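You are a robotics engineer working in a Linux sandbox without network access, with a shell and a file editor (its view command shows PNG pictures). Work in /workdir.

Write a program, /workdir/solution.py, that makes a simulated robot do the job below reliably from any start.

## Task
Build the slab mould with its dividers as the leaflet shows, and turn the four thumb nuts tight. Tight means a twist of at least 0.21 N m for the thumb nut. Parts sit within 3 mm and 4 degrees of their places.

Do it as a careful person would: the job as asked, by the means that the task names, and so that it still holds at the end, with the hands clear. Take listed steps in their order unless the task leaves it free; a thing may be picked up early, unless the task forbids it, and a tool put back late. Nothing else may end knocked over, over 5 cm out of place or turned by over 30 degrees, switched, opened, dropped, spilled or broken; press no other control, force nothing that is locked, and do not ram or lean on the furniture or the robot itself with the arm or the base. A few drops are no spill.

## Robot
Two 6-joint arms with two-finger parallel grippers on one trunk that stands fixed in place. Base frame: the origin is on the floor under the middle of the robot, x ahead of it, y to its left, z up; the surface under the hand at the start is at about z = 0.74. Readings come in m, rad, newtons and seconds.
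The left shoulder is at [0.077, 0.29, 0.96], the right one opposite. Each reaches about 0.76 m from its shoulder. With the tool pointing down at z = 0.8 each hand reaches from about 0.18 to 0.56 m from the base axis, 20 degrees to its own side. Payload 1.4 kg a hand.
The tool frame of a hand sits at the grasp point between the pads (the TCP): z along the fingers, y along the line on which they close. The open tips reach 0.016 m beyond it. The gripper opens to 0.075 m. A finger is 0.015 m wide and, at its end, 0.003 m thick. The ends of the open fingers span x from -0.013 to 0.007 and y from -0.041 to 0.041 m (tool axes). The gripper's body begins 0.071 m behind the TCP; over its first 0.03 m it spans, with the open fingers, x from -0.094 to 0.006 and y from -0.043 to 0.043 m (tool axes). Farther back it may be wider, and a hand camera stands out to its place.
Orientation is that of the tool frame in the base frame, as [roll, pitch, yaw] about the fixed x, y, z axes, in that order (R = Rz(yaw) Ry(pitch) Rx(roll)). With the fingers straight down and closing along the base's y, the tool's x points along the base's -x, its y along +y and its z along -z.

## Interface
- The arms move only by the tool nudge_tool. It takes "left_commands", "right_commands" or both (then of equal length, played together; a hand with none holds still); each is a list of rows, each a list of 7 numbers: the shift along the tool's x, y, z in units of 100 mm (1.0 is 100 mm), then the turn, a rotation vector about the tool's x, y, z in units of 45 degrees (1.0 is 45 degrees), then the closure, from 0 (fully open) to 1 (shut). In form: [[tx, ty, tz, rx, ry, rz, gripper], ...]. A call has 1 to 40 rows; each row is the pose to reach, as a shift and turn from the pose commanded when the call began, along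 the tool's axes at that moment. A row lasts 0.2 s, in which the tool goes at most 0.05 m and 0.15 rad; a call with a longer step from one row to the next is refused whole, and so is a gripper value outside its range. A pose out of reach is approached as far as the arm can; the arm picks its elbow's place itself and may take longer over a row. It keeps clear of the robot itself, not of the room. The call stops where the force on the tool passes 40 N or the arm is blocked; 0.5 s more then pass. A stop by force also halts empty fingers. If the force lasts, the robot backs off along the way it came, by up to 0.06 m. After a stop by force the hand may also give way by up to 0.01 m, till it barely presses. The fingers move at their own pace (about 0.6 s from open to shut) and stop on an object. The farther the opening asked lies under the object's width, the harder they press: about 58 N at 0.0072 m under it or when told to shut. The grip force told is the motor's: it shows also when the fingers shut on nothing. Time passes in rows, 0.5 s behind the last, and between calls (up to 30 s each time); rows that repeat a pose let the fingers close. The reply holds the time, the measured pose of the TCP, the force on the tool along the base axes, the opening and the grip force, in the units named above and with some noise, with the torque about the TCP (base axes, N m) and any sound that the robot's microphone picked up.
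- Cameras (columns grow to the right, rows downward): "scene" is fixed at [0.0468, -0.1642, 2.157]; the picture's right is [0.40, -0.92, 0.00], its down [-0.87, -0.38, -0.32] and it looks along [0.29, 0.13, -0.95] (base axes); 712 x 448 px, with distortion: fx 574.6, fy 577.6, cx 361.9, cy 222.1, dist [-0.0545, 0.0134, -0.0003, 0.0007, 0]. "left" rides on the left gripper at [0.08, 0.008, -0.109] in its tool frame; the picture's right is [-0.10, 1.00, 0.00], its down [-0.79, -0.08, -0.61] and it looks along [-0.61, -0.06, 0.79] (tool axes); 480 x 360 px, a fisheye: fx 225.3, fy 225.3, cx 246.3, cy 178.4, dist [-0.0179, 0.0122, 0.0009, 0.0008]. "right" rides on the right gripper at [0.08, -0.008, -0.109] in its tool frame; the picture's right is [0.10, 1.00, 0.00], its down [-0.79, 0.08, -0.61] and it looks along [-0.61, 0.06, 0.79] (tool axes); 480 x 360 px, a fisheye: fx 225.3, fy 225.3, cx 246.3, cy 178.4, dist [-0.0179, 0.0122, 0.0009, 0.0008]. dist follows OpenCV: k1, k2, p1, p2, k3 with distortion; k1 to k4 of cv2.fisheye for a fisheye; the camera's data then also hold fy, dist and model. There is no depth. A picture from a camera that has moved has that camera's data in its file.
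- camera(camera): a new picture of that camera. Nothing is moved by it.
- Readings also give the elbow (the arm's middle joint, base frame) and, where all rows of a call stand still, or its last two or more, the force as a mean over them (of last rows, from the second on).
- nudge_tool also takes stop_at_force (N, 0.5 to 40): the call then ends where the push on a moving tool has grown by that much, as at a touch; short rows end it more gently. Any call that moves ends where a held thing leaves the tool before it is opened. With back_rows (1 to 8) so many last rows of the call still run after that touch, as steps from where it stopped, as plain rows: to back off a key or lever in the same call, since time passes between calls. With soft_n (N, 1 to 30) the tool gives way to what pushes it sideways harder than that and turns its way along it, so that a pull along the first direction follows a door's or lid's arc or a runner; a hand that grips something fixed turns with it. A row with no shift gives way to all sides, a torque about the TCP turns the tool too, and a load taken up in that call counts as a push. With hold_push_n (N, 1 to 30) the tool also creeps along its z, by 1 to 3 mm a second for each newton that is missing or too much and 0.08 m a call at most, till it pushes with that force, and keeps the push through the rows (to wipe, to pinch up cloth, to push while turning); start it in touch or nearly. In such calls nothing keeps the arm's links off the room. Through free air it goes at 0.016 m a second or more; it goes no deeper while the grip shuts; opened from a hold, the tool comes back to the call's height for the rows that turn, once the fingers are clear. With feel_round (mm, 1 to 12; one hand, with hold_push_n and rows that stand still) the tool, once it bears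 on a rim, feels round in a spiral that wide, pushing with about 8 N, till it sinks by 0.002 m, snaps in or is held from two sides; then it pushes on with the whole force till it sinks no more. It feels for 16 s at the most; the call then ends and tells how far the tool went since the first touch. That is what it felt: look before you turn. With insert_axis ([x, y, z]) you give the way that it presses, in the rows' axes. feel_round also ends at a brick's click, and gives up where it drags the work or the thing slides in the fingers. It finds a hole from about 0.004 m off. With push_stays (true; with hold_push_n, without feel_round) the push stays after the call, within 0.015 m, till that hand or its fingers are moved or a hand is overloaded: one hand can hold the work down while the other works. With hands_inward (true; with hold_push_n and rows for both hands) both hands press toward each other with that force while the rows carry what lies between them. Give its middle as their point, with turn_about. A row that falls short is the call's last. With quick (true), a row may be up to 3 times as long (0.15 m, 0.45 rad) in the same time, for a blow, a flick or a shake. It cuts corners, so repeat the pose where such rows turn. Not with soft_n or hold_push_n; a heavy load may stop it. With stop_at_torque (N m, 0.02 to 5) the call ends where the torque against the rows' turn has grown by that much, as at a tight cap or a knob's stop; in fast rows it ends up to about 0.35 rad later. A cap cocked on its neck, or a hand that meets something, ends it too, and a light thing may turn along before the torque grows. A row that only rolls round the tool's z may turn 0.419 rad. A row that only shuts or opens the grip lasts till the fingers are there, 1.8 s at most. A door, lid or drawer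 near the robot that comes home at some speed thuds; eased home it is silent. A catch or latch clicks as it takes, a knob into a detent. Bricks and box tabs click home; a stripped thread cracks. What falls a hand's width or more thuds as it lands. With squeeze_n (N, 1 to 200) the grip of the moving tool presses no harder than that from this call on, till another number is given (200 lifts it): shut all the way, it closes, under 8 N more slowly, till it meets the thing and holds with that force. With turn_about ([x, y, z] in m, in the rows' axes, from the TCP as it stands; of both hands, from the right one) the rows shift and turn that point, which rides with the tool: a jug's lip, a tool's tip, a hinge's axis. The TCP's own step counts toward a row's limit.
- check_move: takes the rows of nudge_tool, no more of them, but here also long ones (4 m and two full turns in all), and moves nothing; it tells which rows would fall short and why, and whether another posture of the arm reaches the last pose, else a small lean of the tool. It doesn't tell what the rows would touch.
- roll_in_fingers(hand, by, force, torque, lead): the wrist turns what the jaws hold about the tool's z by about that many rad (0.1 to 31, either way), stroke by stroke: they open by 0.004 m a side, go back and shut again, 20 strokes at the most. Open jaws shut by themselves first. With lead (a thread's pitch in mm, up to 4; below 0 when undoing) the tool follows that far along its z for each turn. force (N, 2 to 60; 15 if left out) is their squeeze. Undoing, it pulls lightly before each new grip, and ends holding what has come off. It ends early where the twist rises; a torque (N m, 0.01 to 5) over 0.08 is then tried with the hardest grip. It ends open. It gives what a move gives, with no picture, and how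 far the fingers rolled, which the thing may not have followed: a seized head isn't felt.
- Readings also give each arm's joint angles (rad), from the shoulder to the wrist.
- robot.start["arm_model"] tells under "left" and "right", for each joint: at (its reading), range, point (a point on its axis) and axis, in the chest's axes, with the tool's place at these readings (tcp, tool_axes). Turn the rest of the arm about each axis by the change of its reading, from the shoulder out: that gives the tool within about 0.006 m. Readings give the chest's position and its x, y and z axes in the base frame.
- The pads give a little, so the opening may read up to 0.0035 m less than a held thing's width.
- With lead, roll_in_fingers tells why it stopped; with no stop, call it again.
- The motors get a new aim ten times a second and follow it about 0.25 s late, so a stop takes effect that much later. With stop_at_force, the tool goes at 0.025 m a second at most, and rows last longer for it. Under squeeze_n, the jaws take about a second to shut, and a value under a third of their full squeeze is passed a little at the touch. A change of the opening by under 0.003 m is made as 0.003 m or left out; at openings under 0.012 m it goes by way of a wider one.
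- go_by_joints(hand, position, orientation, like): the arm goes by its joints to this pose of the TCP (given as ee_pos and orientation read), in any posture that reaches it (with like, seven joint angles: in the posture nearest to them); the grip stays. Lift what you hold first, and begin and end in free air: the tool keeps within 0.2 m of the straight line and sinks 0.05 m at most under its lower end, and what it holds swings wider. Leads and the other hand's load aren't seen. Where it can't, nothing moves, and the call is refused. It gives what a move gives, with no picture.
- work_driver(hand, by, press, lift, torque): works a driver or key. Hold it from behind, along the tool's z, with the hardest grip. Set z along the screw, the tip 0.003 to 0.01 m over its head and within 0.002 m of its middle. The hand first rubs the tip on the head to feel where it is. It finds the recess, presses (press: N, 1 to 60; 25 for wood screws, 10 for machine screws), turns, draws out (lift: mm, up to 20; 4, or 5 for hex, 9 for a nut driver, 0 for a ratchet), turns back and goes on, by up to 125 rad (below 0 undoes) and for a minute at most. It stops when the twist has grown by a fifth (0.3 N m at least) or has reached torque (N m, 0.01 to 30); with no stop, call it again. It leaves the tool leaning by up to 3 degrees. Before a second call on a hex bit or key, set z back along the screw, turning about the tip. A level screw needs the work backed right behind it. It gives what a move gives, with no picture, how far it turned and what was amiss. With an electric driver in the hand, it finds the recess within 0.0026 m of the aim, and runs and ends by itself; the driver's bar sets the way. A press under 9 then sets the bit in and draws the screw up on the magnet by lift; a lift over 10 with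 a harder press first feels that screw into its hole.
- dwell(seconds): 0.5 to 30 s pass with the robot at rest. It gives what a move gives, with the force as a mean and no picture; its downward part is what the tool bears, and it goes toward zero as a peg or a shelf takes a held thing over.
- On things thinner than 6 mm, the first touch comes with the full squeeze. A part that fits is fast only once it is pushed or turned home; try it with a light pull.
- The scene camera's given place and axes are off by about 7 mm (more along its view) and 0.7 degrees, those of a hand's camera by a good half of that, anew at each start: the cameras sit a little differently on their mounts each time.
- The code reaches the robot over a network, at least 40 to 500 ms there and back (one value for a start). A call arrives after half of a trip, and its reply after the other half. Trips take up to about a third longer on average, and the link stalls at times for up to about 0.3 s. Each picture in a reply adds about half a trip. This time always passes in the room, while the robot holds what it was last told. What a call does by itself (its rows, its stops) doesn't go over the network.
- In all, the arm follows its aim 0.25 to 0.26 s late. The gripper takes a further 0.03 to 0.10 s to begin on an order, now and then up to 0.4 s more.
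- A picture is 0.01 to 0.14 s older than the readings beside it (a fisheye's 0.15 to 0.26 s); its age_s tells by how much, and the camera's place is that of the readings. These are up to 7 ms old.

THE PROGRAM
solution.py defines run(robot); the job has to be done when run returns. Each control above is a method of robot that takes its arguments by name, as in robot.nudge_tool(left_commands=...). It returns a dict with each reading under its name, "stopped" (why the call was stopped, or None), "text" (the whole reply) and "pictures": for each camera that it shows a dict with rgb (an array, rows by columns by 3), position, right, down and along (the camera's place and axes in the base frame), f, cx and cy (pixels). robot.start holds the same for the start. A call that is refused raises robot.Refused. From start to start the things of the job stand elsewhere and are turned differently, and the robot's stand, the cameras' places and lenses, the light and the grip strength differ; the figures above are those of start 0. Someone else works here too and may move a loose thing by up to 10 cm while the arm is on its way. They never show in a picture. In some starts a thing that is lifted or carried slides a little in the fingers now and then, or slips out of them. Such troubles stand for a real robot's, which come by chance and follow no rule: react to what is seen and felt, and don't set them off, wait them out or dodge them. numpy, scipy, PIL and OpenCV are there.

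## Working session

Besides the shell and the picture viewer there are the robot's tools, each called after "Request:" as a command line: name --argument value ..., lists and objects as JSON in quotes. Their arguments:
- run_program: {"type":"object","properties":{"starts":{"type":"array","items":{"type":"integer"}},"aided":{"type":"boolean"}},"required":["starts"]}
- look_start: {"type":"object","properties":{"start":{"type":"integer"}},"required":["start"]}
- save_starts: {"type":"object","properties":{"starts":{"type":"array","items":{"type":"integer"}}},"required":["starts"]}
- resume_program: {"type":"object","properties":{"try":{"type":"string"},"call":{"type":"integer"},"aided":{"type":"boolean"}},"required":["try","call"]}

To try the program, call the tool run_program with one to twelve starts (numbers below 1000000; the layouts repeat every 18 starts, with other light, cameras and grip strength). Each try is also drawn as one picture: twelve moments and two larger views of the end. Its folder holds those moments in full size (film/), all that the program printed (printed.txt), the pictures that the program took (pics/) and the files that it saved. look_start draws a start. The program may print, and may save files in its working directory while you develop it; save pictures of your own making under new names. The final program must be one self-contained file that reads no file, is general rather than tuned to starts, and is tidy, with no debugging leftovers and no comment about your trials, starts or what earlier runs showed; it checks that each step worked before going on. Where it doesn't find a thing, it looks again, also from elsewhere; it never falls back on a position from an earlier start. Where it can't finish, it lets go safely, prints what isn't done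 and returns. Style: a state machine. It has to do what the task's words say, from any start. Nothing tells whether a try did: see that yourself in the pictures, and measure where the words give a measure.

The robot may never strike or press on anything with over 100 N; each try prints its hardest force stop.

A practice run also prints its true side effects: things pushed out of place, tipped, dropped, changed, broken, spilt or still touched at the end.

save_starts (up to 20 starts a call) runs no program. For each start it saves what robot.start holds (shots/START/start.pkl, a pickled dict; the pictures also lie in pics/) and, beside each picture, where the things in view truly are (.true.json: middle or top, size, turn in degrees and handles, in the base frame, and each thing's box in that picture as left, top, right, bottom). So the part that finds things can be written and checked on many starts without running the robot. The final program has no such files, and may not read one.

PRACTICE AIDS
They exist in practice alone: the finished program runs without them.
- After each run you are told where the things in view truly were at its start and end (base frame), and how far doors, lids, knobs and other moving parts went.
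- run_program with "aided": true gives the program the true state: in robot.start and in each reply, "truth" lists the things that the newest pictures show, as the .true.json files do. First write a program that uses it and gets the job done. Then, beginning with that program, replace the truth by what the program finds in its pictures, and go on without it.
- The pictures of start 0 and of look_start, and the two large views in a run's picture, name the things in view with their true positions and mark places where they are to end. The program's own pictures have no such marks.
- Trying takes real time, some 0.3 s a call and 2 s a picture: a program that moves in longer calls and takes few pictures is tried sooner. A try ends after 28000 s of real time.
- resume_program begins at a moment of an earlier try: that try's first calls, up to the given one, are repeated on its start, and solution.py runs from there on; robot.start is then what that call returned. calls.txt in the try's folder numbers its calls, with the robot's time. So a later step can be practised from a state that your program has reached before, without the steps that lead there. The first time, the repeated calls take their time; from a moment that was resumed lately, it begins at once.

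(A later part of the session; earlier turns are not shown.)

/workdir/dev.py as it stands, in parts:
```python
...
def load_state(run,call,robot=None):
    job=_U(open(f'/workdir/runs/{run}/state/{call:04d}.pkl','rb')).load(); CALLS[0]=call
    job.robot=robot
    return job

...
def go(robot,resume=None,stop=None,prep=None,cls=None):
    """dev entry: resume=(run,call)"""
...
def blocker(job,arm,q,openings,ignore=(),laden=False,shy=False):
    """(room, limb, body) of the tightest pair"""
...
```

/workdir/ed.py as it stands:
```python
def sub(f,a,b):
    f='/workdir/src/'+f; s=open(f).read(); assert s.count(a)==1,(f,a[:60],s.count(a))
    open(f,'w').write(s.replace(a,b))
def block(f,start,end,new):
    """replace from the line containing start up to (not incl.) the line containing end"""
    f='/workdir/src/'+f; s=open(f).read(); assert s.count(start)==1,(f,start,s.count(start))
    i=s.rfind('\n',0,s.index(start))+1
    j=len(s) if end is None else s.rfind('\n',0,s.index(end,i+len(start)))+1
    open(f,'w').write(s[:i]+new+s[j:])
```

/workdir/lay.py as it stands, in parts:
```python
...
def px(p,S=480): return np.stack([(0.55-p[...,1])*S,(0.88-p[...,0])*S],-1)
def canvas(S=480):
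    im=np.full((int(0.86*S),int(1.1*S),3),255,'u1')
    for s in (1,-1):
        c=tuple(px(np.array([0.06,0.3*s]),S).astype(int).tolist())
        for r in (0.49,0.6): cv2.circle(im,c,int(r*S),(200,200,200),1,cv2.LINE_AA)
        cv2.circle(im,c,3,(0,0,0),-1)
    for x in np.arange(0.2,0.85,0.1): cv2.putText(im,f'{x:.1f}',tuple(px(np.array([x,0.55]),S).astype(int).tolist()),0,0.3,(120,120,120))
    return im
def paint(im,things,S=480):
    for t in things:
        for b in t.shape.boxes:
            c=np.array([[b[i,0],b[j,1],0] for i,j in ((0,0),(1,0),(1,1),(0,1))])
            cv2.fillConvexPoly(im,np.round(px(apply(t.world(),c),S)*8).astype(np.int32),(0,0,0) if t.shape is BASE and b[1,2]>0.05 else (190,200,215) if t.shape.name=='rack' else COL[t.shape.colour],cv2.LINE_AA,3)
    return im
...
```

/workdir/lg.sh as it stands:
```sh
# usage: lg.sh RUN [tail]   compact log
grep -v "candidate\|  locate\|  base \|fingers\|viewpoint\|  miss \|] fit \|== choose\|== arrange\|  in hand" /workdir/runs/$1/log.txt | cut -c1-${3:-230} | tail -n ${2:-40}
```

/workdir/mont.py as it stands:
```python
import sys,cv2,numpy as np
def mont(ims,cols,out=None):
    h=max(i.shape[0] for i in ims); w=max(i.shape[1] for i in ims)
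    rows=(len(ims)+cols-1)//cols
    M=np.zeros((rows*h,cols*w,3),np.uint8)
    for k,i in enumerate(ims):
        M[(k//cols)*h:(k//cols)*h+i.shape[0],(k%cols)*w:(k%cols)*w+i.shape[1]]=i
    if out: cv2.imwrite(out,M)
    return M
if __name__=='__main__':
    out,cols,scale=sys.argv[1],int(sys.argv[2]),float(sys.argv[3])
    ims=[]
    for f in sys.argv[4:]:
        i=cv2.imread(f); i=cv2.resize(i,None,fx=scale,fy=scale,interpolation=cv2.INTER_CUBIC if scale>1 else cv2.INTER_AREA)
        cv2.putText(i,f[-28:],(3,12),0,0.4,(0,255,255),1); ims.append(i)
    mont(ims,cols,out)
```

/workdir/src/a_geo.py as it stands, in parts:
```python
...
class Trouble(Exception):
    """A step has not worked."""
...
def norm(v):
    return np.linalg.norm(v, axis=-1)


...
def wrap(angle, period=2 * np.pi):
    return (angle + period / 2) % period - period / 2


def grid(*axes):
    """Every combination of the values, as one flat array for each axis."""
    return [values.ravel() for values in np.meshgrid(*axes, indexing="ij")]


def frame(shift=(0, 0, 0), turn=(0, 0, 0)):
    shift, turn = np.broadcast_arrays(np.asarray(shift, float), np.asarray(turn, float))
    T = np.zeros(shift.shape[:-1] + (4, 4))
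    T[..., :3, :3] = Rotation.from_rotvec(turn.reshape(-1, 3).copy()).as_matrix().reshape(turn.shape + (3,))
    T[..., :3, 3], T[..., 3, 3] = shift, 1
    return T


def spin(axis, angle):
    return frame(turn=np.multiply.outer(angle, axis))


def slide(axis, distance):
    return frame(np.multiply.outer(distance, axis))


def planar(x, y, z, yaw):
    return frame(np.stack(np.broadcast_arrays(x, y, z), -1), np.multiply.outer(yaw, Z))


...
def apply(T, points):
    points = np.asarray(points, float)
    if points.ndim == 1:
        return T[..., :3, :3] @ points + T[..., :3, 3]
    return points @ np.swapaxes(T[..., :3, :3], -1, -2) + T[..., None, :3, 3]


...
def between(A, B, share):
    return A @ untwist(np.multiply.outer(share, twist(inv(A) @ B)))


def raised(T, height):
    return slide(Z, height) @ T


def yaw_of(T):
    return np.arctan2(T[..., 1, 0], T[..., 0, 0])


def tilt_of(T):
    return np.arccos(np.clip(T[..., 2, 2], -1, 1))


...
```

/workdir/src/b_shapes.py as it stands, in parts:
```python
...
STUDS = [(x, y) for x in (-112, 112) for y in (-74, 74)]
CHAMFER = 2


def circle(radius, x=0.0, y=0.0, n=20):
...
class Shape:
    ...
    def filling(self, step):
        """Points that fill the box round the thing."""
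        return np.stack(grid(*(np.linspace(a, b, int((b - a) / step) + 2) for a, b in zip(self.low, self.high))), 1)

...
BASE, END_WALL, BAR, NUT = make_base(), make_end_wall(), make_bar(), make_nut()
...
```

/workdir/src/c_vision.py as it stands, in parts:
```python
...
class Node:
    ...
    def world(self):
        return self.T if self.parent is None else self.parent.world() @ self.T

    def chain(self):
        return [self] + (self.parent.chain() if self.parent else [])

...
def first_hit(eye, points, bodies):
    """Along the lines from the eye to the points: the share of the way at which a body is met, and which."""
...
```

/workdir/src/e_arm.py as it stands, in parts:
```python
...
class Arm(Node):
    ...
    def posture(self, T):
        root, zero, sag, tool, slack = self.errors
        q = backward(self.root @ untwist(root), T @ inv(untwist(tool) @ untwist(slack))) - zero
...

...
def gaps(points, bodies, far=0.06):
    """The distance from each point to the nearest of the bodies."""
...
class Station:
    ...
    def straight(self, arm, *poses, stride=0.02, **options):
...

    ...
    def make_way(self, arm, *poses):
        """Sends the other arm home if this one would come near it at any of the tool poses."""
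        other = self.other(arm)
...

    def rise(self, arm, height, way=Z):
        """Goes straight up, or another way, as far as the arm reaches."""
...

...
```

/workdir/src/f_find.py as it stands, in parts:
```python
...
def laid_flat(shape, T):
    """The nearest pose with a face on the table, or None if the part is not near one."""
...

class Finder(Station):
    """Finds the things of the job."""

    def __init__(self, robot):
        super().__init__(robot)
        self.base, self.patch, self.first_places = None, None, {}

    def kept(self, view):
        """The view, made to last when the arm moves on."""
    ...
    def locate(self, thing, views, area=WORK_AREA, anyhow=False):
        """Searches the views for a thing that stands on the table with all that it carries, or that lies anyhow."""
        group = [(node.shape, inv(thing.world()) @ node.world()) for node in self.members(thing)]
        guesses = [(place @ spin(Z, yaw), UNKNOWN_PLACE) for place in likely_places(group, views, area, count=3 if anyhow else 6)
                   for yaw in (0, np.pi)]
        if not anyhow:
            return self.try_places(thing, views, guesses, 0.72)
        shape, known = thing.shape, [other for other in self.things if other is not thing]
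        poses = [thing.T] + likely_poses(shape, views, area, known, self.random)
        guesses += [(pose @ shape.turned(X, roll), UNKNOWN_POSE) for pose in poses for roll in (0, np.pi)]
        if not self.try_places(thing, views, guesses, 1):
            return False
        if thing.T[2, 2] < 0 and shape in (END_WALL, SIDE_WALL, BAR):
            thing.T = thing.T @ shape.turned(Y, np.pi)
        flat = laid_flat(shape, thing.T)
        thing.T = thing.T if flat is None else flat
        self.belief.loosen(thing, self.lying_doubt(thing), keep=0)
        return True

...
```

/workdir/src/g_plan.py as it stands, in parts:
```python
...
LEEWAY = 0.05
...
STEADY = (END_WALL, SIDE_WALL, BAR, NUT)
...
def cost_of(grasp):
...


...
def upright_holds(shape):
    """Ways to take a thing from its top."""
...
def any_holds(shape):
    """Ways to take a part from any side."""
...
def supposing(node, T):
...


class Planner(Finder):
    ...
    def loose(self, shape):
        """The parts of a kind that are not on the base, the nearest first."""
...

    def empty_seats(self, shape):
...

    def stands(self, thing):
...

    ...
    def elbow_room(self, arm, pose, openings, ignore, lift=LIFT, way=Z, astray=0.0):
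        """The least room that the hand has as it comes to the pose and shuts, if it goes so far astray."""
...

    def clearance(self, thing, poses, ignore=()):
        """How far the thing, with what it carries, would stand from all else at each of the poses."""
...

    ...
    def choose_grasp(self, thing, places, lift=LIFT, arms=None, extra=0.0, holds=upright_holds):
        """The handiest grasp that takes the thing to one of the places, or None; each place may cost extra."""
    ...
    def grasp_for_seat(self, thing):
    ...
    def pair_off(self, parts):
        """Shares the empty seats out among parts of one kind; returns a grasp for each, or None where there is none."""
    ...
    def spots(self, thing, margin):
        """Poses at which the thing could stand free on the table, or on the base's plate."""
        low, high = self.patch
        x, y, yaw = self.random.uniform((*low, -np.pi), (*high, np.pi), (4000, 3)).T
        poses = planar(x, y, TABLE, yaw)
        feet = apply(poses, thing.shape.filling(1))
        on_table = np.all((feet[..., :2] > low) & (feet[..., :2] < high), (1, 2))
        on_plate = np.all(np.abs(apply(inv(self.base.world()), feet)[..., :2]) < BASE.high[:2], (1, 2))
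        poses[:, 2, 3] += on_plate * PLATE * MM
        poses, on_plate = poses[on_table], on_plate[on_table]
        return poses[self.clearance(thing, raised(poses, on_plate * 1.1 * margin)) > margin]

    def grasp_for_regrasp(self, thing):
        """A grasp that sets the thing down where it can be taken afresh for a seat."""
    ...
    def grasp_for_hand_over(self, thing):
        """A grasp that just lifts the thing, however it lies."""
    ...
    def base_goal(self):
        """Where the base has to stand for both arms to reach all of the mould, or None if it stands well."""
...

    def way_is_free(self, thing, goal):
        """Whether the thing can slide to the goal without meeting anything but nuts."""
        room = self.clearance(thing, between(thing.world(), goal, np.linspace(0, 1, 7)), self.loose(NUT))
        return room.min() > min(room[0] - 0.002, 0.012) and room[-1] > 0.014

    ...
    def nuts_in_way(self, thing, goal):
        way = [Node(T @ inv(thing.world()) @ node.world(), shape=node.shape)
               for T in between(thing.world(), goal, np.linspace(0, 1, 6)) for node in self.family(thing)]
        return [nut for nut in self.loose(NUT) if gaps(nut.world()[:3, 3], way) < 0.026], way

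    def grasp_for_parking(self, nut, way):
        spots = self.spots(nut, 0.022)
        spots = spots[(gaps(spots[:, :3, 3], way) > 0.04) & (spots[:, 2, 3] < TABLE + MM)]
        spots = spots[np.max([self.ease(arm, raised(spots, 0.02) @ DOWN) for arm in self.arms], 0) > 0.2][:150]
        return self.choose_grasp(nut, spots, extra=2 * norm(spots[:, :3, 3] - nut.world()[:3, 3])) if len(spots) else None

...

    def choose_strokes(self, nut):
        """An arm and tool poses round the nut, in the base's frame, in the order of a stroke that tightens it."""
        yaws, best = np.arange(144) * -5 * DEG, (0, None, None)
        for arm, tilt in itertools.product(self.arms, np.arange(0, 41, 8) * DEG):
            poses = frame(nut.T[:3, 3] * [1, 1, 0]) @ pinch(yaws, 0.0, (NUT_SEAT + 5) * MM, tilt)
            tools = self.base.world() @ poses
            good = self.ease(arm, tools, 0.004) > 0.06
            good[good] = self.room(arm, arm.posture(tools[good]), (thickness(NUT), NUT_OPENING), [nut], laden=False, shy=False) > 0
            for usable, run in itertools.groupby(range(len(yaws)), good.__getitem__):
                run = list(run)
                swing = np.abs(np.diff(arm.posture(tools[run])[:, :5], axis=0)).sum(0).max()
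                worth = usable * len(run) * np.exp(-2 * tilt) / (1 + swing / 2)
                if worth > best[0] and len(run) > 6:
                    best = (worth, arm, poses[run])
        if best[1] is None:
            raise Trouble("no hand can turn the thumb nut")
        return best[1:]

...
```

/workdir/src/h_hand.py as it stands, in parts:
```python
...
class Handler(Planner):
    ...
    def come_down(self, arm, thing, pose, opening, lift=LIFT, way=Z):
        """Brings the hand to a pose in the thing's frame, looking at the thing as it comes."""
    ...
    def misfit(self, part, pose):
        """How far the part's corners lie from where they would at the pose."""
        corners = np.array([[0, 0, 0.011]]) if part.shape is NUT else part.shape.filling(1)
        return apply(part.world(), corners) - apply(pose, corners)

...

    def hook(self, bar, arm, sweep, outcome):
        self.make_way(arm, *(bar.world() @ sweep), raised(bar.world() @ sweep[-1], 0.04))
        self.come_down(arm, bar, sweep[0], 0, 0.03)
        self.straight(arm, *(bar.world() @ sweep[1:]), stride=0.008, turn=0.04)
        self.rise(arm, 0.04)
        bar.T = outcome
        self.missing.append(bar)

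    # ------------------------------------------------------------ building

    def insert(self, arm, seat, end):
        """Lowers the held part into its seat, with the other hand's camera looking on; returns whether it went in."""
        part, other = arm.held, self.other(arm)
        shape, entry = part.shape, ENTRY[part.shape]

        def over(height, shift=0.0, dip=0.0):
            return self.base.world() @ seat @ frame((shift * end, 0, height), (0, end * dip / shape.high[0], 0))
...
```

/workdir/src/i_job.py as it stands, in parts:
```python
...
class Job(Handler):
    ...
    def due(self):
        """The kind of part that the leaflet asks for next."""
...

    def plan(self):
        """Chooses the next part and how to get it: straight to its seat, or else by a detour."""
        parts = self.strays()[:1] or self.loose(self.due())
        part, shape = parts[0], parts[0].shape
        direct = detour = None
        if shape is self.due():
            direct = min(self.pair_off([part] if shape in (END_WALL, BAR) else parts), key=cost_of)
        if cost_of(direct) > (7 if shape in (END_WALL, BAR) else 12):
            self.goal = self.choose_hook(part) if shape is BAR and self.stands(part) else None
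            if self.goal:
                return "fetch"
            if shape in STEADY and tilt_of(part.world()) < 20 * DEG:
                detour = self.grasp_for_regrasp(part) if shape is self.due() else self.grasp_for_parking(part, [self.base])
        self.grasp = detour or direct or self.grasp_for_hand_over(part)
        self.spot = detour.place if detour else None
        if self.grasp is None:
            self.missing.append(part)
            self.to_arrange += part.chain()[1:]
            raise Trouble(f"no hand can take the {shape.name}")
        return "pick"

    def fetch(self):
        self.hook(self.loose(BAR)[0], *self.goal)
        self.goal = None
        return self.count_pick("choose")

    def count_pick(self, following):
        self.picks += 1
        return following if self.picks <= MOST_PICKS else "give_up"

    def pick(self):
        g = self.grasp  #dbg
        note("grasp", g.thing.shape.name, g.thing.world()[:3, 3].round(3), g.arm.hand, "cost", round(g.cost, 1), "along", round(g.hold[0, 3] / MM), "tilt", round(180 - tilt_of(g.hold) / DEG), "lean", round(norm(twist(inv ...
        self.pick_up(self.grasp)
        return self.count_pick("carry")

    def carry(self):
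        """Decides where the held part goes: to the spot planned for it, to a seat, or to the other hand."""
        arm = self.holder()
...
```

```bash
cd /workdir; export OMP_NUM_THREADS=1 OPENBLAS_NUM_THREADS=1; bash lg.sh 018_start22 200 200 | sed -n 1,40p; ls runs/018_start22/state | tr '\n' ' '; echo; cat t25.py
```

```text
[0] == survey t 0.0
[13] clutter 427 -512 56 72 24
[13] clutter 555 -520 104 72 24
[13] clutter 662 -519 22 53 20
[13] goal base [ 0.508 -0.061] 89 [ 0.428 -0.031] 90
[13] == pick t 18.9
[13] grasp thumb nut [0.359 0.03  0.74 ] left cost 0.7 along -1 tilt 10 lean 0 to [0.362 0.199 0.74 ] False
[19] gripped [26.2]
[20] DROPPING thumb nut [0.361 0.029 0.787]
[24] TROUBLE pick the thumb nut has slipped out of the left hand 
[24] == recover t 50.3
[28] == find t 58.0
[35] goal base [ 0.508 -0.062] 89 [ 0.428 -0.022] 90
[35] == pick t 72.6
[35] grasp thumb nut [ 0.368 -0.091  0.74 ] left cost 1.3 along -1 tilt 15 lean 0 to [0.366 0.228 0.74 ] False
[41] gripped [26.6]
[43] == carry t 86.7
[43] == put_down t 86.7
[47] nudge_tool t: 95.4 | left_ee_pos: [0.3646, 0.2279, 0.7562] | left_orientation: [-3.136, 0.271, 1.391] | left_wrist_force: [-0.6, -0.1, 3.1] | left_ft_torque: [0.0, -0.03, 0.01] | left_gripper_wid
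[51] goal base [ 0.508 -0.062] 89 [ 0.428 -0.022] 90
[51] TROUBLE arrange there is no place to put a thumb nut aside 
[51] == recover t 99.5
[55] goal base [ 0.508 -0.062] 89 [ 0.428 -0.022] 89
[55] TROUBLE arrange there is no place to put a thumb nut aside 
[55] == recover t 109.8
[58] goal base [ 0.508 -0.062] 89 [ 0.428 -0.022] 89
[58] TROUBLE arrange there is no place to put a thumb nut aside 
[58] == recover t 113.7
[61] goal base [ 0.508 -0.062] 89 [ 0.428 -0.022] 89
[61] TROUBLE arrange there is no place to put a thumb nut aside 
[61] == recover t 117.7
[64] goal base [ 0.508 -0.062] 89 [ 0.428 -0.022] 89
[64] TROUBLE arrange there is no place to put a thumb nut aside 
[64] == recover t 121.4
[67] goal base [ 0.508 -0.062] 89 [ 0.428 -0.022] 89
[67] TROUBLE arrange there is no place to put a thumb nut aside 
[67] == recover t 125.6
[70] goal base [ 0.508 -0.062] 89 [ 0.428 -0.022] 89
[70] TROUBLE arrange there is no place to put a thumb nut aside 
[70] == recover t 130.2
0000.pkl 0013.pkl 0024.pkl 0028.pkl 0035.pkl 0043.pkl 0051.pkl 0055.pkl 0058.pkl 0061.pkl 0064.pkl 0067.pkl 0070.pkl 0073.pkl 0076.pkl 0079.pkl 0082.pkl 0085.pkl 0088.pkl 
from dev import *
from lay import *
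job=load_state(sys.argv[1],int(sys.argv[2]))
print({a.hand:(a.errors[0]/sigma(1,1)).round(1) for a in job.arms},{a.hand:(a.errors[1]/DEG).round(1) for a in job.arms},{a.hand:(a.errors[2]/DEG).round(2) for a in job.arms},{a.hand:(a.errors[3]/sigma(1,1)).round(1) for a in job.arms},sep='\n')
im=paint(paint(canvas(),job.obstacles[3:]),sorted(job.things,key=lambda t:t.world()[2,3])); cv2.imwrite('v/a.png',cv2.resize(im,None,fx=2,fy=2))
shape=job.due()
for p in job.loose(shape):
    h=upright_holds(shape); T=p.world(); seats=job.seat_poses(shape)
    print(shape.name,T[:3,3].round(3),round(yaw_of(T)/DEG))
    for a in job.arms:
        s=job.ease(a,T@h.reach); e=job.ease(a,seats[:,None]@h.hold,HOVER[shape]).max(0); m=np.minimum(s,e)
        k=m.argmax(); print(a.hand,'take',s.max().round(2),(s>LEEWAY).sum(),'place',e.max().round(2),'both',m.max().round(2),(m>LEEWAY).sum(),h.awkward[k].round(1))
    g=job.grasp_for_seat(p); print('direct',g and g.cost)
    g=job.grasp_for_regrasp(p); print('regrasp',g and g.cost)
    g=job.grasp_for_hand_over(p); print('lift',g and g.cost)
for r in job.things:
    if r.shape in RACK_LOADS: g=job.rack_goal(r); print('rack',r.T[:2,3].round(3),round(yaw_of(r.T)/DEG),g is not None and (g[:2,3].round(3),round(yaw_of(g)/DEG)))
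```

```bash
cd /workdir && grep -v candidate runs/018_start17/log.txt | awk '/DROPPING/{n=1} n' | cut -c1-200 | head -40; ls runs/018_start17/state | tr '\n' ' '
```

```text
[101] DROPPING end wall [0.525 0.166 0.86 ]
[105] TROUBLE fit the end wall has slipped out of the left hand 
[105] == recover t 176.0
[109] == choose t 186.1
[109] == find t 186.1
[109] viewpoint left 2.17 [-0.51  0.26  1.79  0.7   0.53 -0.7 ]
[111] fit 1.2 short:0.64/104 short:0.71/93 end w:0.55/102
[112] viewpoint right 1.98 [ 0.94  0.95  0.74  0.87 -0.32  0.95]
[114] fit 1.7 base:0.75/143 end w:0.55/110
[116]   locate end wall [0.621 0.204 0.74 ] [0. 0. 1.] 0.58 281
[116]   locate end wall [0.621 0.204 0.74 ] [0. 0. 1.] 0.61 257
[116]   locate end wall [0.527 0.166 0.74 ] [0. 0. 1.] 0.0 2
[116]   locate end wall [0.527 0.166 0.785] [ 0. -0. -1.] 0.0 1
[116]   locate end wall [0.625 0.212 0.751] [ 0.   1.  -0.2] 0.87 520
[116]   locate end wall [0.669 0.21  0.744] [ 0.  -1.   0.2] 0.87 596
[116]   locate end wall [0.651 0.21  0.775] [-0.  -0.4 -0.9] 0.69 264
[116]   locate end wall [0.634 0.21  0.733] [-0.   0.4  0.9] 0.73 300
[116] == choose t 203.2
[116] == plan t 203.2
[116] TROUBLE plan no hand can take the end wall 
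[116] == recover t 203.2
[119] == choose t 210.3
[119] == find t 210.3
[119] viewpoint left 2.18 [ 0.26  0.92  1.26  0.8  -1.   -1.94]
[121] fit 1.5 rack:0.10/51
[121]   poor [('rack', 1.0)]
[121] fit 1.5 
[122] viewpoint right 2.48 [ 0.67  1.2   0.48  0.44  0.04 -0.96]
[124] fit 2.2 base:0.73/15 rack:0.79/29 short:0.75/20 short:0.77/22
[126]   locate end wall [0.634 0.207 0.74 ] [0. 0. 1.] 0.46 263
[126]   locate end wall [0.634 0.207 0.74 ] [0. 0. 1.] 0.48 224
[126]   locate end wall [0.622 0.211 0.752] [ 0. -1. -0.] 0.89 568
[126]   locate end wall [0.667 0.207 0.752] [0. 1. 0.] 0.84 518
[126]   locate end wall [0.631 0.217 0.723] [-0.  -0.8  0.6] 0.63 341
[126]   locate end wall [0.666 0.213 0.752] [-0.   0.8 -0.6] 0.7 353
[126]   locate end wall [0.669 0.215 0.74 ] [-0.2  0.7 -0.7] 0.6 281
[126]   locate end wall [0.636 0.22  0.71 ] [-0.2 -0.7  0.7] 0.62 332
[126]   locate end wall [0.67  0.214 0.742] [ 0.  1. -0.] 0.84 518
[126]   locate end wall [0.625 0.216 0.741] [ 0. -1.  0.] 0.89 570
[126] == choose t 232.8
0000.pkl 0013.pkl 0021.pkl 0029.pkl 0037.pkl 0045.pkl 0053.pkl 0062.pkl 0080.pkl 0092.pkl 0100.pkl 0105.pkl 0109.pkl 0116.pkl 0119.pkl 0126.pkl 0129.pkl 0136.pkl 0139.pkl 0146.pkl 0149.pkl 0156.pkl 0159.pkl 0166.pkl 0169.pkl 0176.pkl 0179.pkl 0186.pkl 0189.pkl 0196.pkl 0199.pkl 0206.pkl 0209.pkl 0216.pkl 0219.pkl 0226.pkl 0229.pkl 
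```

```bash
cd /workdir && export OMP_NUM_THREADS=1 OPENBLAS_NUM_THREADS=1; cat > t34.py <<'E'
from dev import *
from lay import *
ims=[]
for run,c in zip(sys.argv[1::2],sys.argv[2::2]):
    job=load_state(run,int(c))
    im=paint(paint(canvas(),job.obstacles[3:]),sorted(job.things,key=lambda t:t.world()[2,3]))
    cv2.rectangle(im,tuple(px(np.r_[job.patch[0],0]).astype(int).tolist()),tuple(px(np.r_[job.patch[1],0]).astype(int).tolist()),(0,0,255))
    ims.append(im); print(np.round(job.patch,3))
cv2.imwrite('v/a.png',mont(ims,2))
E
cat lay.py | sed -n 1,40p | grep -n "def px" -A3; python t34.py 018_start22 51 018_start17 116
```

```text
4:def px(p,S=480): return np.stack([(0.55-p[...,1])*S,(0.88-p[...,0])*S],-1)
5-def canvas(S=480):
6-    im=np.full((int(0.86*S),int(1.1*S),3),255,'u1')
7-    for s in (1,-1):
[[ 0.347 -0.476]
 [ 0.868  0.287]]
[[ 0.359 -0.453]
 [ 0.726  0.289]]
```

View /workdir/v/a.png

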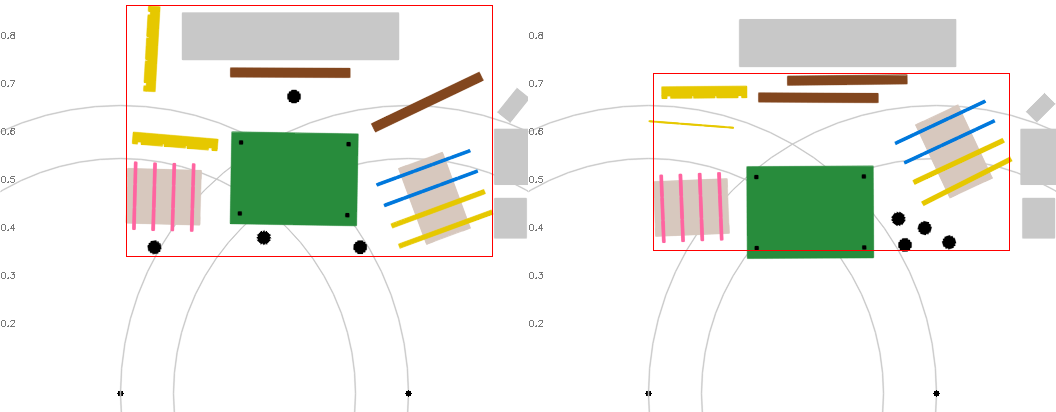

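View /workdir/runs/018_start17/film.png

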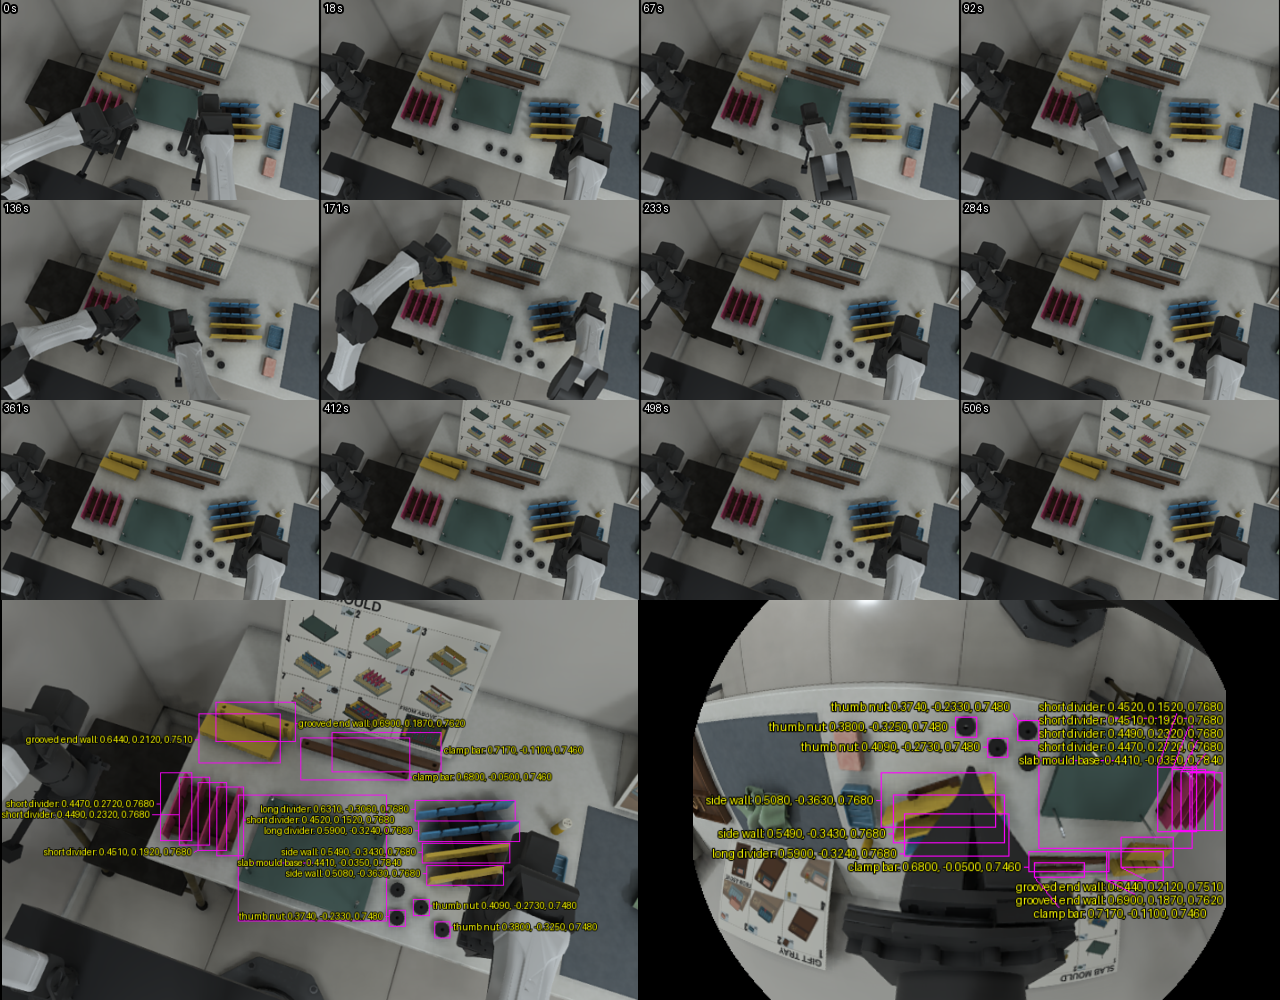

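```bash
cd /workdir && python - <<'E'
from ed import *
block('g_plan.py','    def grasp_for_parking(self, nut, way):','    def choose_strokes(self, nut):','''    def grasp_for_parking(self, part, way):
        """A grasp that puts the part aside, clear of the way: on a roomy spot near by, or else on a tighter one."""
        for margin, least in ((0.022, 0.2), (0.014, 0.1), (0.008, -0.2)):
            spots = self.spots(part, margin)
            spots = spots[(gaps(spots[:, :3, 3], way) > 0.02 + margin) & (spots[:, 2, 3] < TABLE + MM)]
            spots = spots[np.max([self.ease(arm, raised(spots, 0.02) @ DOWN) for arm in self.arms], 0) > least][:150]
            grasp = len(spots) and self.choose_grasp(part, spots, extra=2 * norm((spots - part.world())[:, :3, 3]))
            if grasp:
                return grasp
        return None

    def swings(self, part, footing):
        """Ways to swing one end of a long part nearer, as (end, motions): the handier the grasp afterwards, the earlier."""
        options = []
        for end in (-1, 1):
            pivot, cost = footing @ slide(X, -0.89 * end * part.shape.high[0]), 30
            for angle in np.arange(44, 7, -6) * DEG:
                swing = pivot @ spin(Z, np.linspace(0, -end * angle, 5)) @ inv(pivot)
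                if self.clearance(part, swing[2:] @ part.T).min() > 0.003:
                    with supposing(part, swing[-1] @ part.T):
                        grasp = self.grasp_for_seat(part) if part.shape is BAR and self.stands(part) else self.grasp_for_hand_over(part)
                    cost = grasp.cost + 5 * angle if grasp else max(cost, 15) + 1
                    options.append((cost, end, swing))
        return [option[1:] for option in sorted(options, key=lambda option: option[0])]

    def choose_hook(self, part):
        """(arm, tool poses, the part's new pose) to swing one end of a far part nearer with a fingertip behind it."""
        corners = apply(part.world(), part.shape.filling(1))
        if part.parent or part.shape is NUT or corners[:, 2].min() > TABLE + 0.003:
            return None
        footing = planar(*corners.mean(0)[:2], TABLE, wrap(yaw_of(part.T) + np.pi / 2, np.pi) - np.pi / 2)
        length, width, height = apply(inv(footing), corners).max(0)
        along, aside, pitch, righting, roll = grid(np.linspace(0.4, 0.8, 5), np.arange(-40, 41, 10) * DEG,
                                                   np.arange(15, 56, 5) * DEG, [0, 15 * DEG], np.arange(-105, 106, 15) * DEG)
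        awkward = ((aside / 0.5) ** 2 + (pitch / 0.7) ** 2 + ((aside - roll) % np.pi - np.pi / 2) ** 2
                   + ((along - 0.65) / 0.24) ** 2)
        tips = footing @ planar(0, width + 0.006, max(height - 0.0065, 0.0025), 0)
        hands = spin(Y, np.outer(np.linspace(0, 1, 5), righting) - pitch) @ DOWN @ spin(Z, roll) @ slide(Z, -0.016)
        for (end, swing), arm in itertools.product(self.swings(part, footing), self.arms):
            tools = swing[:, None] @ tips @ planar(end * along * length, 0, 0, np.pi / 2 + aside) @ hands
            ease = self.ease(arm, tools[::2], 0.03).min(0)
            some = np.flatnonzero(ease > LEEWAY)
            for i in some[np.argsort(awkward[some] + 0.1 / np.minimum(ease[some], 0.4))[:100]]:
                if self.room(arm, arm.posture(tools[:, i]), [0], [part], shy=False).min() > -0.0005:
                    return arm, inv(part.T) @ tools[:, i], swing[-1] @ part.T
        return None

''')
sub('g_plan.py','''        """Whether the thing can slide to the goal without meeting anything but nuts."""
        room = self.clearance(thing, between(thing.world(), goal, np.linspace(0, 1, 7)), self.loose(NUT))
''','''        """Whether the thing can slide to the goal without meeting anything that cannot be put aside."""
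        room = self.clearance(thing, between(thing.world(), goal, np.linspace(0, 1, 7)), self.movable_nuts())
''')
sub('g_plan.py','''        return [nut for nut in self.loose(NUT) if gaps(nut.world()[:3, 3], way) < 0.026], way
''','''        return [nut for nut in self.movable_nuts() if gaps(nut.world()[:3, 3], way) < 0.026], way
''')
sub('g_plan.py','''    def way_is_free(self, thing, goal):''','''    def movable_nuts(self):
        return self.loose(NUT) if self.restlessness < 2 else []

    def way_is_free(self, thing, goal):''')
sub('g_plan.py','(4000, 3)).T','(8000, 3)).T')
block('i_job.py','    def plan(self):','    def count_pick(self, following):','''    def plan(self):
        """Chooses the next part: a fallen one first, and no other while one lies on the base."""
        strays = self.strays()
        groups = [[part] for part in strays]
        if all(gaps(apply(part.T, part.shape.core), [self.base]).min() > 0.01 for part in strays):
            parts = [part for part in self.loose(self.due()) if part not in strays]
            groups += [[part] for part in parts] if self.due() in (END_WALL, BAR) else [parts]
        for parts in filter(None, groups):
            state = self.plan_for(parts)
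            if state:
                return state
        part = groups[0][0]
        self.missing.append(part)
        self.to_arrange += part.chain()[1:]
        raise Trouble(f"no hand can take the {part.shape.name}")

    def plan_for(self, parts):
        """Chooses how to get one of the parts: straight to its seat, or else by a detour; None if there is no way."""
        part, shape = parts[0], parts[0].shape
        direct = min(self.pair_off(parts), key=cost_of) if shape is self.due() else None
        detour = self.goal = None
        if cost_of(direct) > (7 if shape in (END_WALL, BAR) else 12):
            if shape is BAR and self.stands(part):
                self.goal = self.choose_hook(part)
            if not self.goal and shape in STEADY and tilt_of(part.world()) < 20 * DEG:
                detour = self.grasp_for_regrasp(part) if shape is self.due() else self.grasp_for_parking(part, [self.base])
        self.grasp = detour or direct or self.grasp_for_hand_over(part)
        self.part, self.spot = part, detour.place if detour else None
        if not self.goal and not self.grasp:
            self.goal = self.choose_hook(part)
        return "fetch" if self.goal else self.grasp and "pick"

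    def fetch(self):
        self.hook(self.part, *self.goal)
        self.goal = None
        return self.count_pick("choose")

''')
block('h_hand.py','    def hook(self, bar, arm, sweep, outcome):','    # ------------------------------------------------------------ building','''    def hook(self, part, arm, sweep, outcome):
        self.make_way(arm, *(part.T @ sweep), raised(part.T @ sweep[-1], 0.04))
        self.come_down(arm, part, sweep[0], 0, 0.03, part.T[2, :3])
        self.straight(arm, *(part.T @ sweep[1:]), stride=0.008, turn=0.04)
        self.rise(arm, 0.04)
        part.T = outcome
        self.missing.append(part)

''')
E
cat > t35.py <<'E'
# offline: what would the planner do from a checkpoint
from dev import *
from lay import *
job=load_state(sys.argv[1],int(sys.argv[2])); job.missing=[]; job.goal=None; job.restlessness=0
ims=[]
def snap(): ims.append(paint(paint(canvas(),job.obstacles[3:]),sorted(job.things,key=lambda t:t.world()[2,3])))
def drag(thing,grasps,goal): print('drag',thing.shape.name); thing.T=goal
job.drag=drag; state='choose'
for k in range(int(sys.argv[3])):
    t0=time.time()
    if state in('choose','arrange','plan'): state=getattr(job,state)()
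    elif state=='fetch':
        a,sw,o=job.goal; print('hook',job.part.shape.name,a.hand,o[:2,3].round(3),round(yaw_of(o)/DEG),'pitch',round(180-tilt_of(job.part.T@sw[0])/DEG)); job.part.T=o; job.goal=None; state='choose'; snap()
    elif state=='pick':
        g=job.grasp; lift=abs(g.place[2,3]-g.thing.world()[2,3]-0.06)<1e-4
        print('pick',g.thing.shape.name,g.thing.world()[:3,3].round(3),g.arm.hand,round(g.cost,1),'spot' if job.spot is not None else 'LIFT' if lift else 'seat',g.place[:3,3].round(3))
        if lift: break
        g.thing.parent,g.thing.T=(None,g.place) if job.spot is not None else (job.base,inv(job.base.world())@g.place); state='choose'; job.spot=None; snap()
    if time.time()-t0>3: print('slow',state,round(time.time()-t0))
if ims: cv2.imwrite('v/a.png',mont(ims,3))
E
export OMP_NUM_THREADS=1 OPENBLAS_NUM_THREADS=1; python t35.py 018_start22 51 14; python t35.py 018_start17 116 16
```

```text
[51] goal base [ 0.508 -0.062] 89 [ 0.428 -0.022] 89
slow fetch 3
hook end wall left [0.581 0.244] -132 pitch 30
pick end wall [0.581 0.244 0.752] left 1.6 LIFT [0.581 0.244 0.812]Traceback (most recent call last):
  File "/workdir/t35.py", line 11, in <module>
    if state in('choose','arrange','plan'): state=getattr(job,state)()
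                                                  ~~~~~~~~~~~~~~~~~~^^
  File "/workdir/src/i_job.py", line 112, in arrange
    raise Trouble("there is no place to put a thumb nut aside")
dev.Trouble: there is no place to put a thumb nut aside
```

```bash
cd /workdir && export OMP_NUM_THREADS=1 OPENBLAS_NUM_THREADS=1; cat > t36.py <<'E'
from dev import *
job=load_state('018_start22',51); goal=job.base_goal(); nuts,way=job.nuts_in_way(job.base,goal); print([n.T[:3,3].round(3) for n in nuts]); part=nuts[0]
for margin, least in ((0.022, 0.2), (0.014, 0.1), (0.008, -0.2)):
    spots = job.spots(part, margin); n0=len(spots)
    spots = spots[(gaps(spots[:, :3, 3], way) > 0.02 + margin) & (spots[:, 2, 3] < TABLE + MM)]; n1=len(spots)
    spots = spots[np.max([job.ease(arm, raised(spots, 0.02) @ DOWN) for arm in job.arms], 0) > least][:150]
    print(n0,n1,len(spots),spots[:12,:2,3].round(2).tolist())
h=upright_holds(NUT); T=part.world()
for a in job.arms:
    e=job.ease(a,T@h.reach); ok=np.flatnonzero(e>LEEWAY)
    rooms=np.array([job.elbow_room(a,T@h.reach[g],(h.span[g],h.opening[g]),[part]) for g in ok])
    print(a.hand,len(ok),(rooms>0).sum(),rooms.max())
    for g in ok[np.argsort(-rooms)[:4]]: print(round(yaw_of(T@h.reach[g])/DEG),round(h.awkward[g],1),blocker(job,a,a.posture(T@h.reach[g]),(h.span[g],h.opening[g]),[part]))
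E
python t36.py
```

```text
[array([0.386, 0.001, 0.735])]
1563 877 1 [[0.36, -0.44]]
2097 1281 43 [[0.54, -0.26], [0.59, -0.28], [0.43, -0.23], [0.37, 0.18], [0.39, -0.24], [0.37, 0.18], [0.44, -0.23], [0.39, -0.24], [0.37, -0.45], [0.37, 0.17], [0.39, -0.24], [0.37, 0.27]]
2613 1651 150 [[0.59, -0.26], [0.44, -0.22], [0.57, -0.25], [0.37, -0.45], [0.61, -0.44], [0.41, -0.23], [0.45, -0.23], [0.53, -0.24], [0.58, -0.27], [0.57, -0.29], [0.61, -0.42], [0.37, -0.39]]
left 161 0 -0.0016196426121608983
94 0.0 (-1.6, 'fingers', 'furniture')
94 0.0 (-1.6, 'fingers', 'furniture')
94 0.1 (-1.7, 'fingers', 'furniture')
94 0.2 (-1.7, 'fingers', 'furniture')
right 165 0 -0.001630465068652764
-86 0.1 (-1.6, 'fingers', 'furniture')
-86 0.2 (-1.7, 'fingers', 'furniture')
-86 0.4 (-1.7, 'fingers', 'furniture')
-86 0.4 (-1.8, 'fingers', 'furniture')
```

```bash
cd /workdir && export OMP_NUM_THREADS=1 OPENBLAS_NUM_THREADS=1; python tt.py 018_start22 'thumb nut' 34 35 | cut -c1-250; grep "locate" runs/018_start22/log.txt | tail -n 14 | cut -c1-120; for r in 018_start16 018_start26; do echo $r; grep -e DROPPING -e TROUBLE -e "hand-over" -e "== shed" -e "== fetch" runs/$r/log.txt | cut -c1-150; done; grep -A40 "DROPPING thumb" runs/018_start16/log.txt | grep -e locate -e grasp | cut -c1-150 | head -30
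```

```text
34 nudge right n=16 t=72.6 [0.3253, -0.3306, 0.9867] F[-0.1, 0.2, -0.4] w0.0 q[-0.1   0.14  1.41  1.58  0.02 -0.14] 
35 camer scene [0.369, -0.091, 0.748]/-23.0/0 [0.386, 0.001, 0.748]/33.0/180 [0.368, -0.199, 0.748]/166.0/0
[13]   locate thumb nut [ 0.366 -0.198  0.74 ] [0. 0. 1.] 0.99 176
[13]   locate thumb nut [ 0.366 -0.198  0.74 ] [0. 0. 1.] 0.99 176
[35]   locate thumb nut [0.383 0.001 0.74 ] [0. 0. 1.] 0.52 54
[35]   locate thumb nut [0.383 0.001 0.74 ] [0. 0. 1.] 0.52 54
[35]   locate thumb nut [0.361 0.029 0.74 ] [0. 0. 1.] 0.0 0
[35]   locate thumb nut [0.361 0.029 0.756] [ 0.  0. -1.] 0.0 0
[35]   locate thumb nut [ 0.39 -0.    0.75] [-0.3 -0.2 -0.9] 0.95 72
[35]   locate thumb nut [0.385 0.004 0.735] [-0.3  0.2  0.9] 0.9 80
[35]   locate thumb nut [ 0.39  -0.     0.749] [ 0.2 -0.4 -0.9] 0.95 72
[35]   locate thumb nut [0.385 0.003 0.735] [0.2 0.4 0.9] 0.92 81
[35]   locate thumb nut [ 0.385 -0.     0.751] [ 0.2 -0.3 -0.9] 0.89 73
[35]   locate thumb nut [0.39  0.003 0.736] [0.2 0.3 0.9] 0.91 91
[35]   locate thumb nut [ 0.388 -0.     0.751] [ 0.2  0.2 -1. ] 0.96 79
[35]   locate thumb nut [0.388 0.004 0.735] [ 0.2 -0.2  1. ] 0.97 92
018_start16
[15] TROUBLE pick the thumb nut is not where it was 
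[35] DROPPING thumb nut [ 0.392 -0.324  0.804]
[39] TROUBLE put_down the thumb nut has slipped out of the right hand 
[509] == fetch t 710.2
[552] == fetch t 777.9
[569] == fetch t 816.3
[592] DROPPING clamp bar [ 0.327 -0.157  0.854]
[596] TROUBLE fit the clamp bar has slipped out of the right hand 
[616] DROPPING thumb nut [ 0.4   -0.372  0.76 ]
[620] TROUBLE pick the thumb nut has slipped out of the right hand 
018_start26
[23] DROPPING thumb nut [ 0.4   -0.127  0.829]
[27] TROUBLE put_down the thumb nut has slipped out of the right hand 
[128] DROPPING end wall [0.574 0.148 0.773]
[132] TROUBLE pick the end wall has slipped out of the left hand 
[230] DROPPING side wall [ 0.464 -0.397  0.806]
[234] TROUBLE pick the side wall has slipped out of the right hand 
[373] DROPPING long divider [ 0.592 -0.372  0.785]
[377] TROUBLE pick the long divider has slipped out of the right hand 
[397] hand-over left cost 5.8 [420. 133. 961. -23.  22. 129.] along 55 tilt 20
[474] DROPPING short divider [0.439 0.017 0.888]
[478] TROUBLE fit the short divider has slipped out of the left hand 
[593] == fetch t 943.7
[636] == fetch t 1017.7
[664] DROPPING clamp bar [ 0.374 -0.075  0.855]
[668] TROUBLE fit the clamp bar has slipped out of the right hand 
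[50]   locate thumb nut [ 0.37  -0.324  0.74 ] [0. 0. 1.] 0.93 119
[50]   locate thumb nut [ 0.37  -0.324  0.74 ] [0. 0. 1.] 0.93 119
[50]   locate thumb nut [ 0.392 -0.324  0.74 ] [ 0. -0.  1.] 0.6 90
[50]   locate thumb nut [ 0.392 -0.324  0.756] [ 0.  0. -1.] 0.14 15
[50]   locate thumb nut [ 0.136 -0.401  0.796] [0.2 0.7 0.7] 0.18 18
[50]   locate thumb nut [ 0.147 -0.396  0.807] [ 0.2 -0.7 -0.7] 0.14 9
[50]   locate thumb nut [ 0.139 -0.389  0.805] [ 0.4  0.7 -0.5] 0.2 14
[50]   locate thumb nut [ 0.143 -0.402  0.796] [ 0.4 -0.7  0.5] 0.16 16
[50]   locate thumb nut [ 0.148 -0.395  0.809] [-0.7 -0.1 -0.7] 0.17 12
[50]   locate thumb nut [ 0.138 -0.401  0.798] [-0.7  0.1  0.7] 0.19 19
[50] grasp thumb nut [ 0.415 -0.304  0.74 ] right cost 0.5 along -1 tilt 5 lean 0 to [ 0.4  -0.37  0.74] False
[631]   locate thumb nut [ 0.4   -0.368  0.74 ] [0. 0. 1.] 0.94 117
[631]   locate thumb nut [ 0.4   -0.368  0.74 ] [0. 0. 1.] 0.94 117
[631]   locate thumb nut [ 0.142 -0.238  0.74 ] [0. 0. 1.] 0.21 8
[631]   locate thumb nut [ 0.142 -0.238  0.74 ] [0. 0. 1.] 0.21 8
[631]   locate thumb nut [ 0.4   -0.372  0.74 ] [0. 0. 1.] 0.95 119
[631]   locate thumb nut [ 0.4   -0.372  0.756] [ 0.  0. -1.] 0.9 88
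[631]   locate thumb nut [ 0.395 -0.367  0.748] [-0.3 -0.9 -0.3] 0.81 57
[631]   locate thumb nut [ 0.406 -0.379  0.742] [-0.3  0.9  0.3] 0.77 80
[631]   locate thumb nut [ 0.402 -0.372  0.753] [ 0.2 -0.1 -1. ] 0.87 80
[631]   locate thumb nut [ 0.399 -0.373  0.737] [0.2 0.1 1. ] 0.9 114
[631]   locate thumb nut [ 0.403 -0.379  0.739] [-0.2  0.7  0.7] 0.81 83
[631]   locate thumb nut [ 0.397 -0.369  0.749] [-0.2 -0.7 -0.7] 0.83 66
[631]   locate thumb nut [ 0.403 -0.371  0.755] [-0.   0.2 -1. ] 0.89 78
[631]   locate thumb nut [ 0.399 -0.37   0.74 ] [-0.  -0.2  1. ] 0.94 118
[631] grasp thumb nut [ 0.399 -0.372  0.74 ] right cost 0.9 along -1 tilt 10 lean 0 to [ 0.479 -0.261  0.813] True
```

```bash
cd /workdir && python - <<'E'
from ed import *
sub('f_find.py','''        flat = laid_flat(shape, thing.T)
''','''        if shape is NUT and abs(thing.T[2, 2]) > 0.85:
            thing.T = levelled_nut(thing.T, known + FURNITURE[:1])
        flat = laid_flat(shape, thing.T)
''')
sub('f_find.py','''class Finder(Station):''','''def levelled_nut(T, supports):
    """A nut's head looks the same either way up; its height over what is under it tells which way it lies."""
    head = apply(T, NUT_HEAD)
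    height = min(first_hit(eye, [eye - Z], supports)[0][0] for eye in head + 0.009 * np.array([X, Y, -X, -Y]))
    return frame(head, X * np.pi * (height < 0.008)) @ frame(-NUT_HEAD)


class Finder(Station):''')
sub('b_shapes.py','''CHAMFER = 2
''','''CHAMFER = 2
NUT_HEAD = 11 * MM * Z
''')
sub('h_hand.py','np.array([[0, 0, 0.011]]) if part.shape is NUT','NUT_HEAD[None] if part.shape is NUT')
E
cat > solution.py <<'E'
import sys
sys.path.insert(0,'/workdir')
from dev import *
def prep(j): j.chance=0
def run(robot):
    go(robot,resume=('018_start22',28),prep=prep,stop=lambda j:len(j.empty_seats(END_WALL))<2)
E
```

```text
(no output)
```

Request:
resume_program --try "runs/018_start22" --call 28 --aided true

```text
start 22: the program ran to its end; ended at 338 s after 120 calls; force stops 0; side effects: none; picture: runs/019_start22/film.png
truly, at the start (base frame, m): slab mould base middle [0.508, -0.059, 0.784], turned -91.0 degrees; grooved end wall middle [0.585, 0.187, 0.762], turned -94.0 degrees; side wall middle [0.408, -0.376, 0.768], turned -69.0 degrees; long divider middle [0.492, -0.345, 0.768], turned -69.0 degrees; clamp bar middle [0.669, -0.335, 0.746], turned -64.0 degrees; grooved end wall middle [0.776, 0.237, 0.762], turned 177.0 degrees; side wall middle [0.45, -0.361, 0.768], turned -69.0 degrees; long divider middle [0.534, -0.329, 0.768], turned -69.0 degrees; clamp bar middle [0.728, -0.05, 0.746], turned -90.0 degrees; short divider middle [0.471, 0.27, 0.768], turned -1.0 degrees; short divider middle [0.47, 0.23, 0.768], turned -1.0 degrees; short divider middle [0.469, 0.19, 0.768], turned -1.0 degrees; short divider middle [0.468, 0.15, 0.768], turned -1.0 degrees; thumb nut middle [0.369, -0.091, 0.748], turned -23.0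 degrees; thumb nut middle [0.36, 0.03, 0.748], turned 46.0 degrees; thumb nut middle [0.368, -0.199, 0.748], turned 166.0 degrees
truly, at the end (base frame, m): slab mould base middle [0.508, -0.06, 0.784], turned -90.0 degrees; grooved end wall middle [0.585, 0.187, 0.762], turned -94.0 degrees; side wall middle [0.408, -0.376, 0.768], turned -69.0 degrees; long divider middle [0.492, -0.345, 0.768], turned -69.0 degrees; clamp bar middle [0.669, -0.335, 0.746], turned -64.0 degrees; grooved end wall middle [0.776, 0.237, 0.762], turned 177.0 degrees; side wall middle [0.45, -0.361, 0.768], turned -69.0 degrees; long divider middle [0.534, -0.329, 0.768], turned -69.0 degrees; clamp bar middle [0.728, -0.05, 0.746], turned -90.0 degrees; short divider middle [0.471, 0.27, 0.768], turned -1.0 degrees; short divider middle [0.47, 0.23, 0.768], turned -1.0 degrees; short divider middle [0.469, 0.19, 0.768], turned -1.0 degrees; short divider middle [0.468, 0.15, 0.768], turned -1.0 degrees; thumb nut middle [0.369, -0.091, 0.748], turned -23.0 degrees; thumb nut middle [0.386, 0.001, 0.748], turned 33.0 degrees; thumb nut middle [0.368, -0.199, 0.748], turned 166.0 degrees
plan: no hand can take the thumb nut
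plan: no hand can take the thumb nut
plan: no hand can take the thumb nut
plan: no hand can take the thumb nut
plan: no hand can take the thumb nut
plan: no hand can take the thumb nut
plan: no hand can take the thumb nut
plan: no hand can take the thumb nut
plan: no hand can take the thumb nut
plan: no hand can take the thumb nut
plan: no hand can take the thumb nut
plan: no hand can take the thumb nut
Not done: 2 x end wall not fitted, 2 x side wall not fitted, 2 x long divider not fitted, 4 x short divider not fitted, 2 x clamp bar not fitted, 4 x thumb nut not fitted, 4 x thumb nut not tight
```

```bash
cd /workdir && export OMP_NUM_THREADS=1 OPENBLAS_NUM_THREADS=1; cat > t36.py <<'E'
from dev import *
job=load_state('019_start22',35); part=job.strays()[0]; T=part.world(); print(T.round(3))
h=any_holds(NUT); ways=h.way@T[:3,:3].T
for a in job.arms:
    e=job.ease(a,T@h.reach,LIFT,ways); ok=np.flatnonzero((e>LEEWAY)&(ways[:,2]>0.4))
    rooms=np.array([job.elbow_room(a,T@h.reach[g],(h.span[g],h.opening[g]),[part],LIFT,ways[g]) for g in ok])
    print(a.hand,len(ok),(rooms>0).sum(),rooms.max())
    for g in ok[np.argsort(-rooms)[:4]]: print((T@h.reach[g])[:3,3].round(4),round(180-tilt_of(T@h.reach[g])/DEG),blocker(job,a,a.posture(T@h.reach[g]),(h.span[g],h.opening[g]),[part]))
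E
python t36.py
```

```text
[[ 1.     0.     0.     0.386]
 [ 0.    -1.    -0.     0.001]
 [ 0.     0.    -1.     0.756]
 [ 0.     0.     0.     1.   ]]
left 96 0 -0.00040000031120117596
[0.3858 0.0008 0.756 ] 0 (-0.4, 'fingers', 'furniture')
[0.3858 0.0008 0.756 ] 0 (-0.4, 'fingers', 'furniture')
[0.3858 0.0008 0.756 ] 0 (-0.4, 'fingers', 'furniture')
[0.3858 0.0008 0.756 ] 0 (-0.4, 'fingers', 'furniture')
right 96 0 -0.00040000019305412826
[0.3858 0.0008 0.756 ] 0 (-0.4, 'fingers', 'furniture')
[0.3858 0.0008 0.756 ] 0 (-0.4, 'fingers', 'furniture')
[0.3858 0.0008 0.756 ] 0 (-0.4, 'fingers', 'furniture')
[0.3858 0.0008 0.756 ] 0 (-0.4, 'fingers', 'furniture')
```

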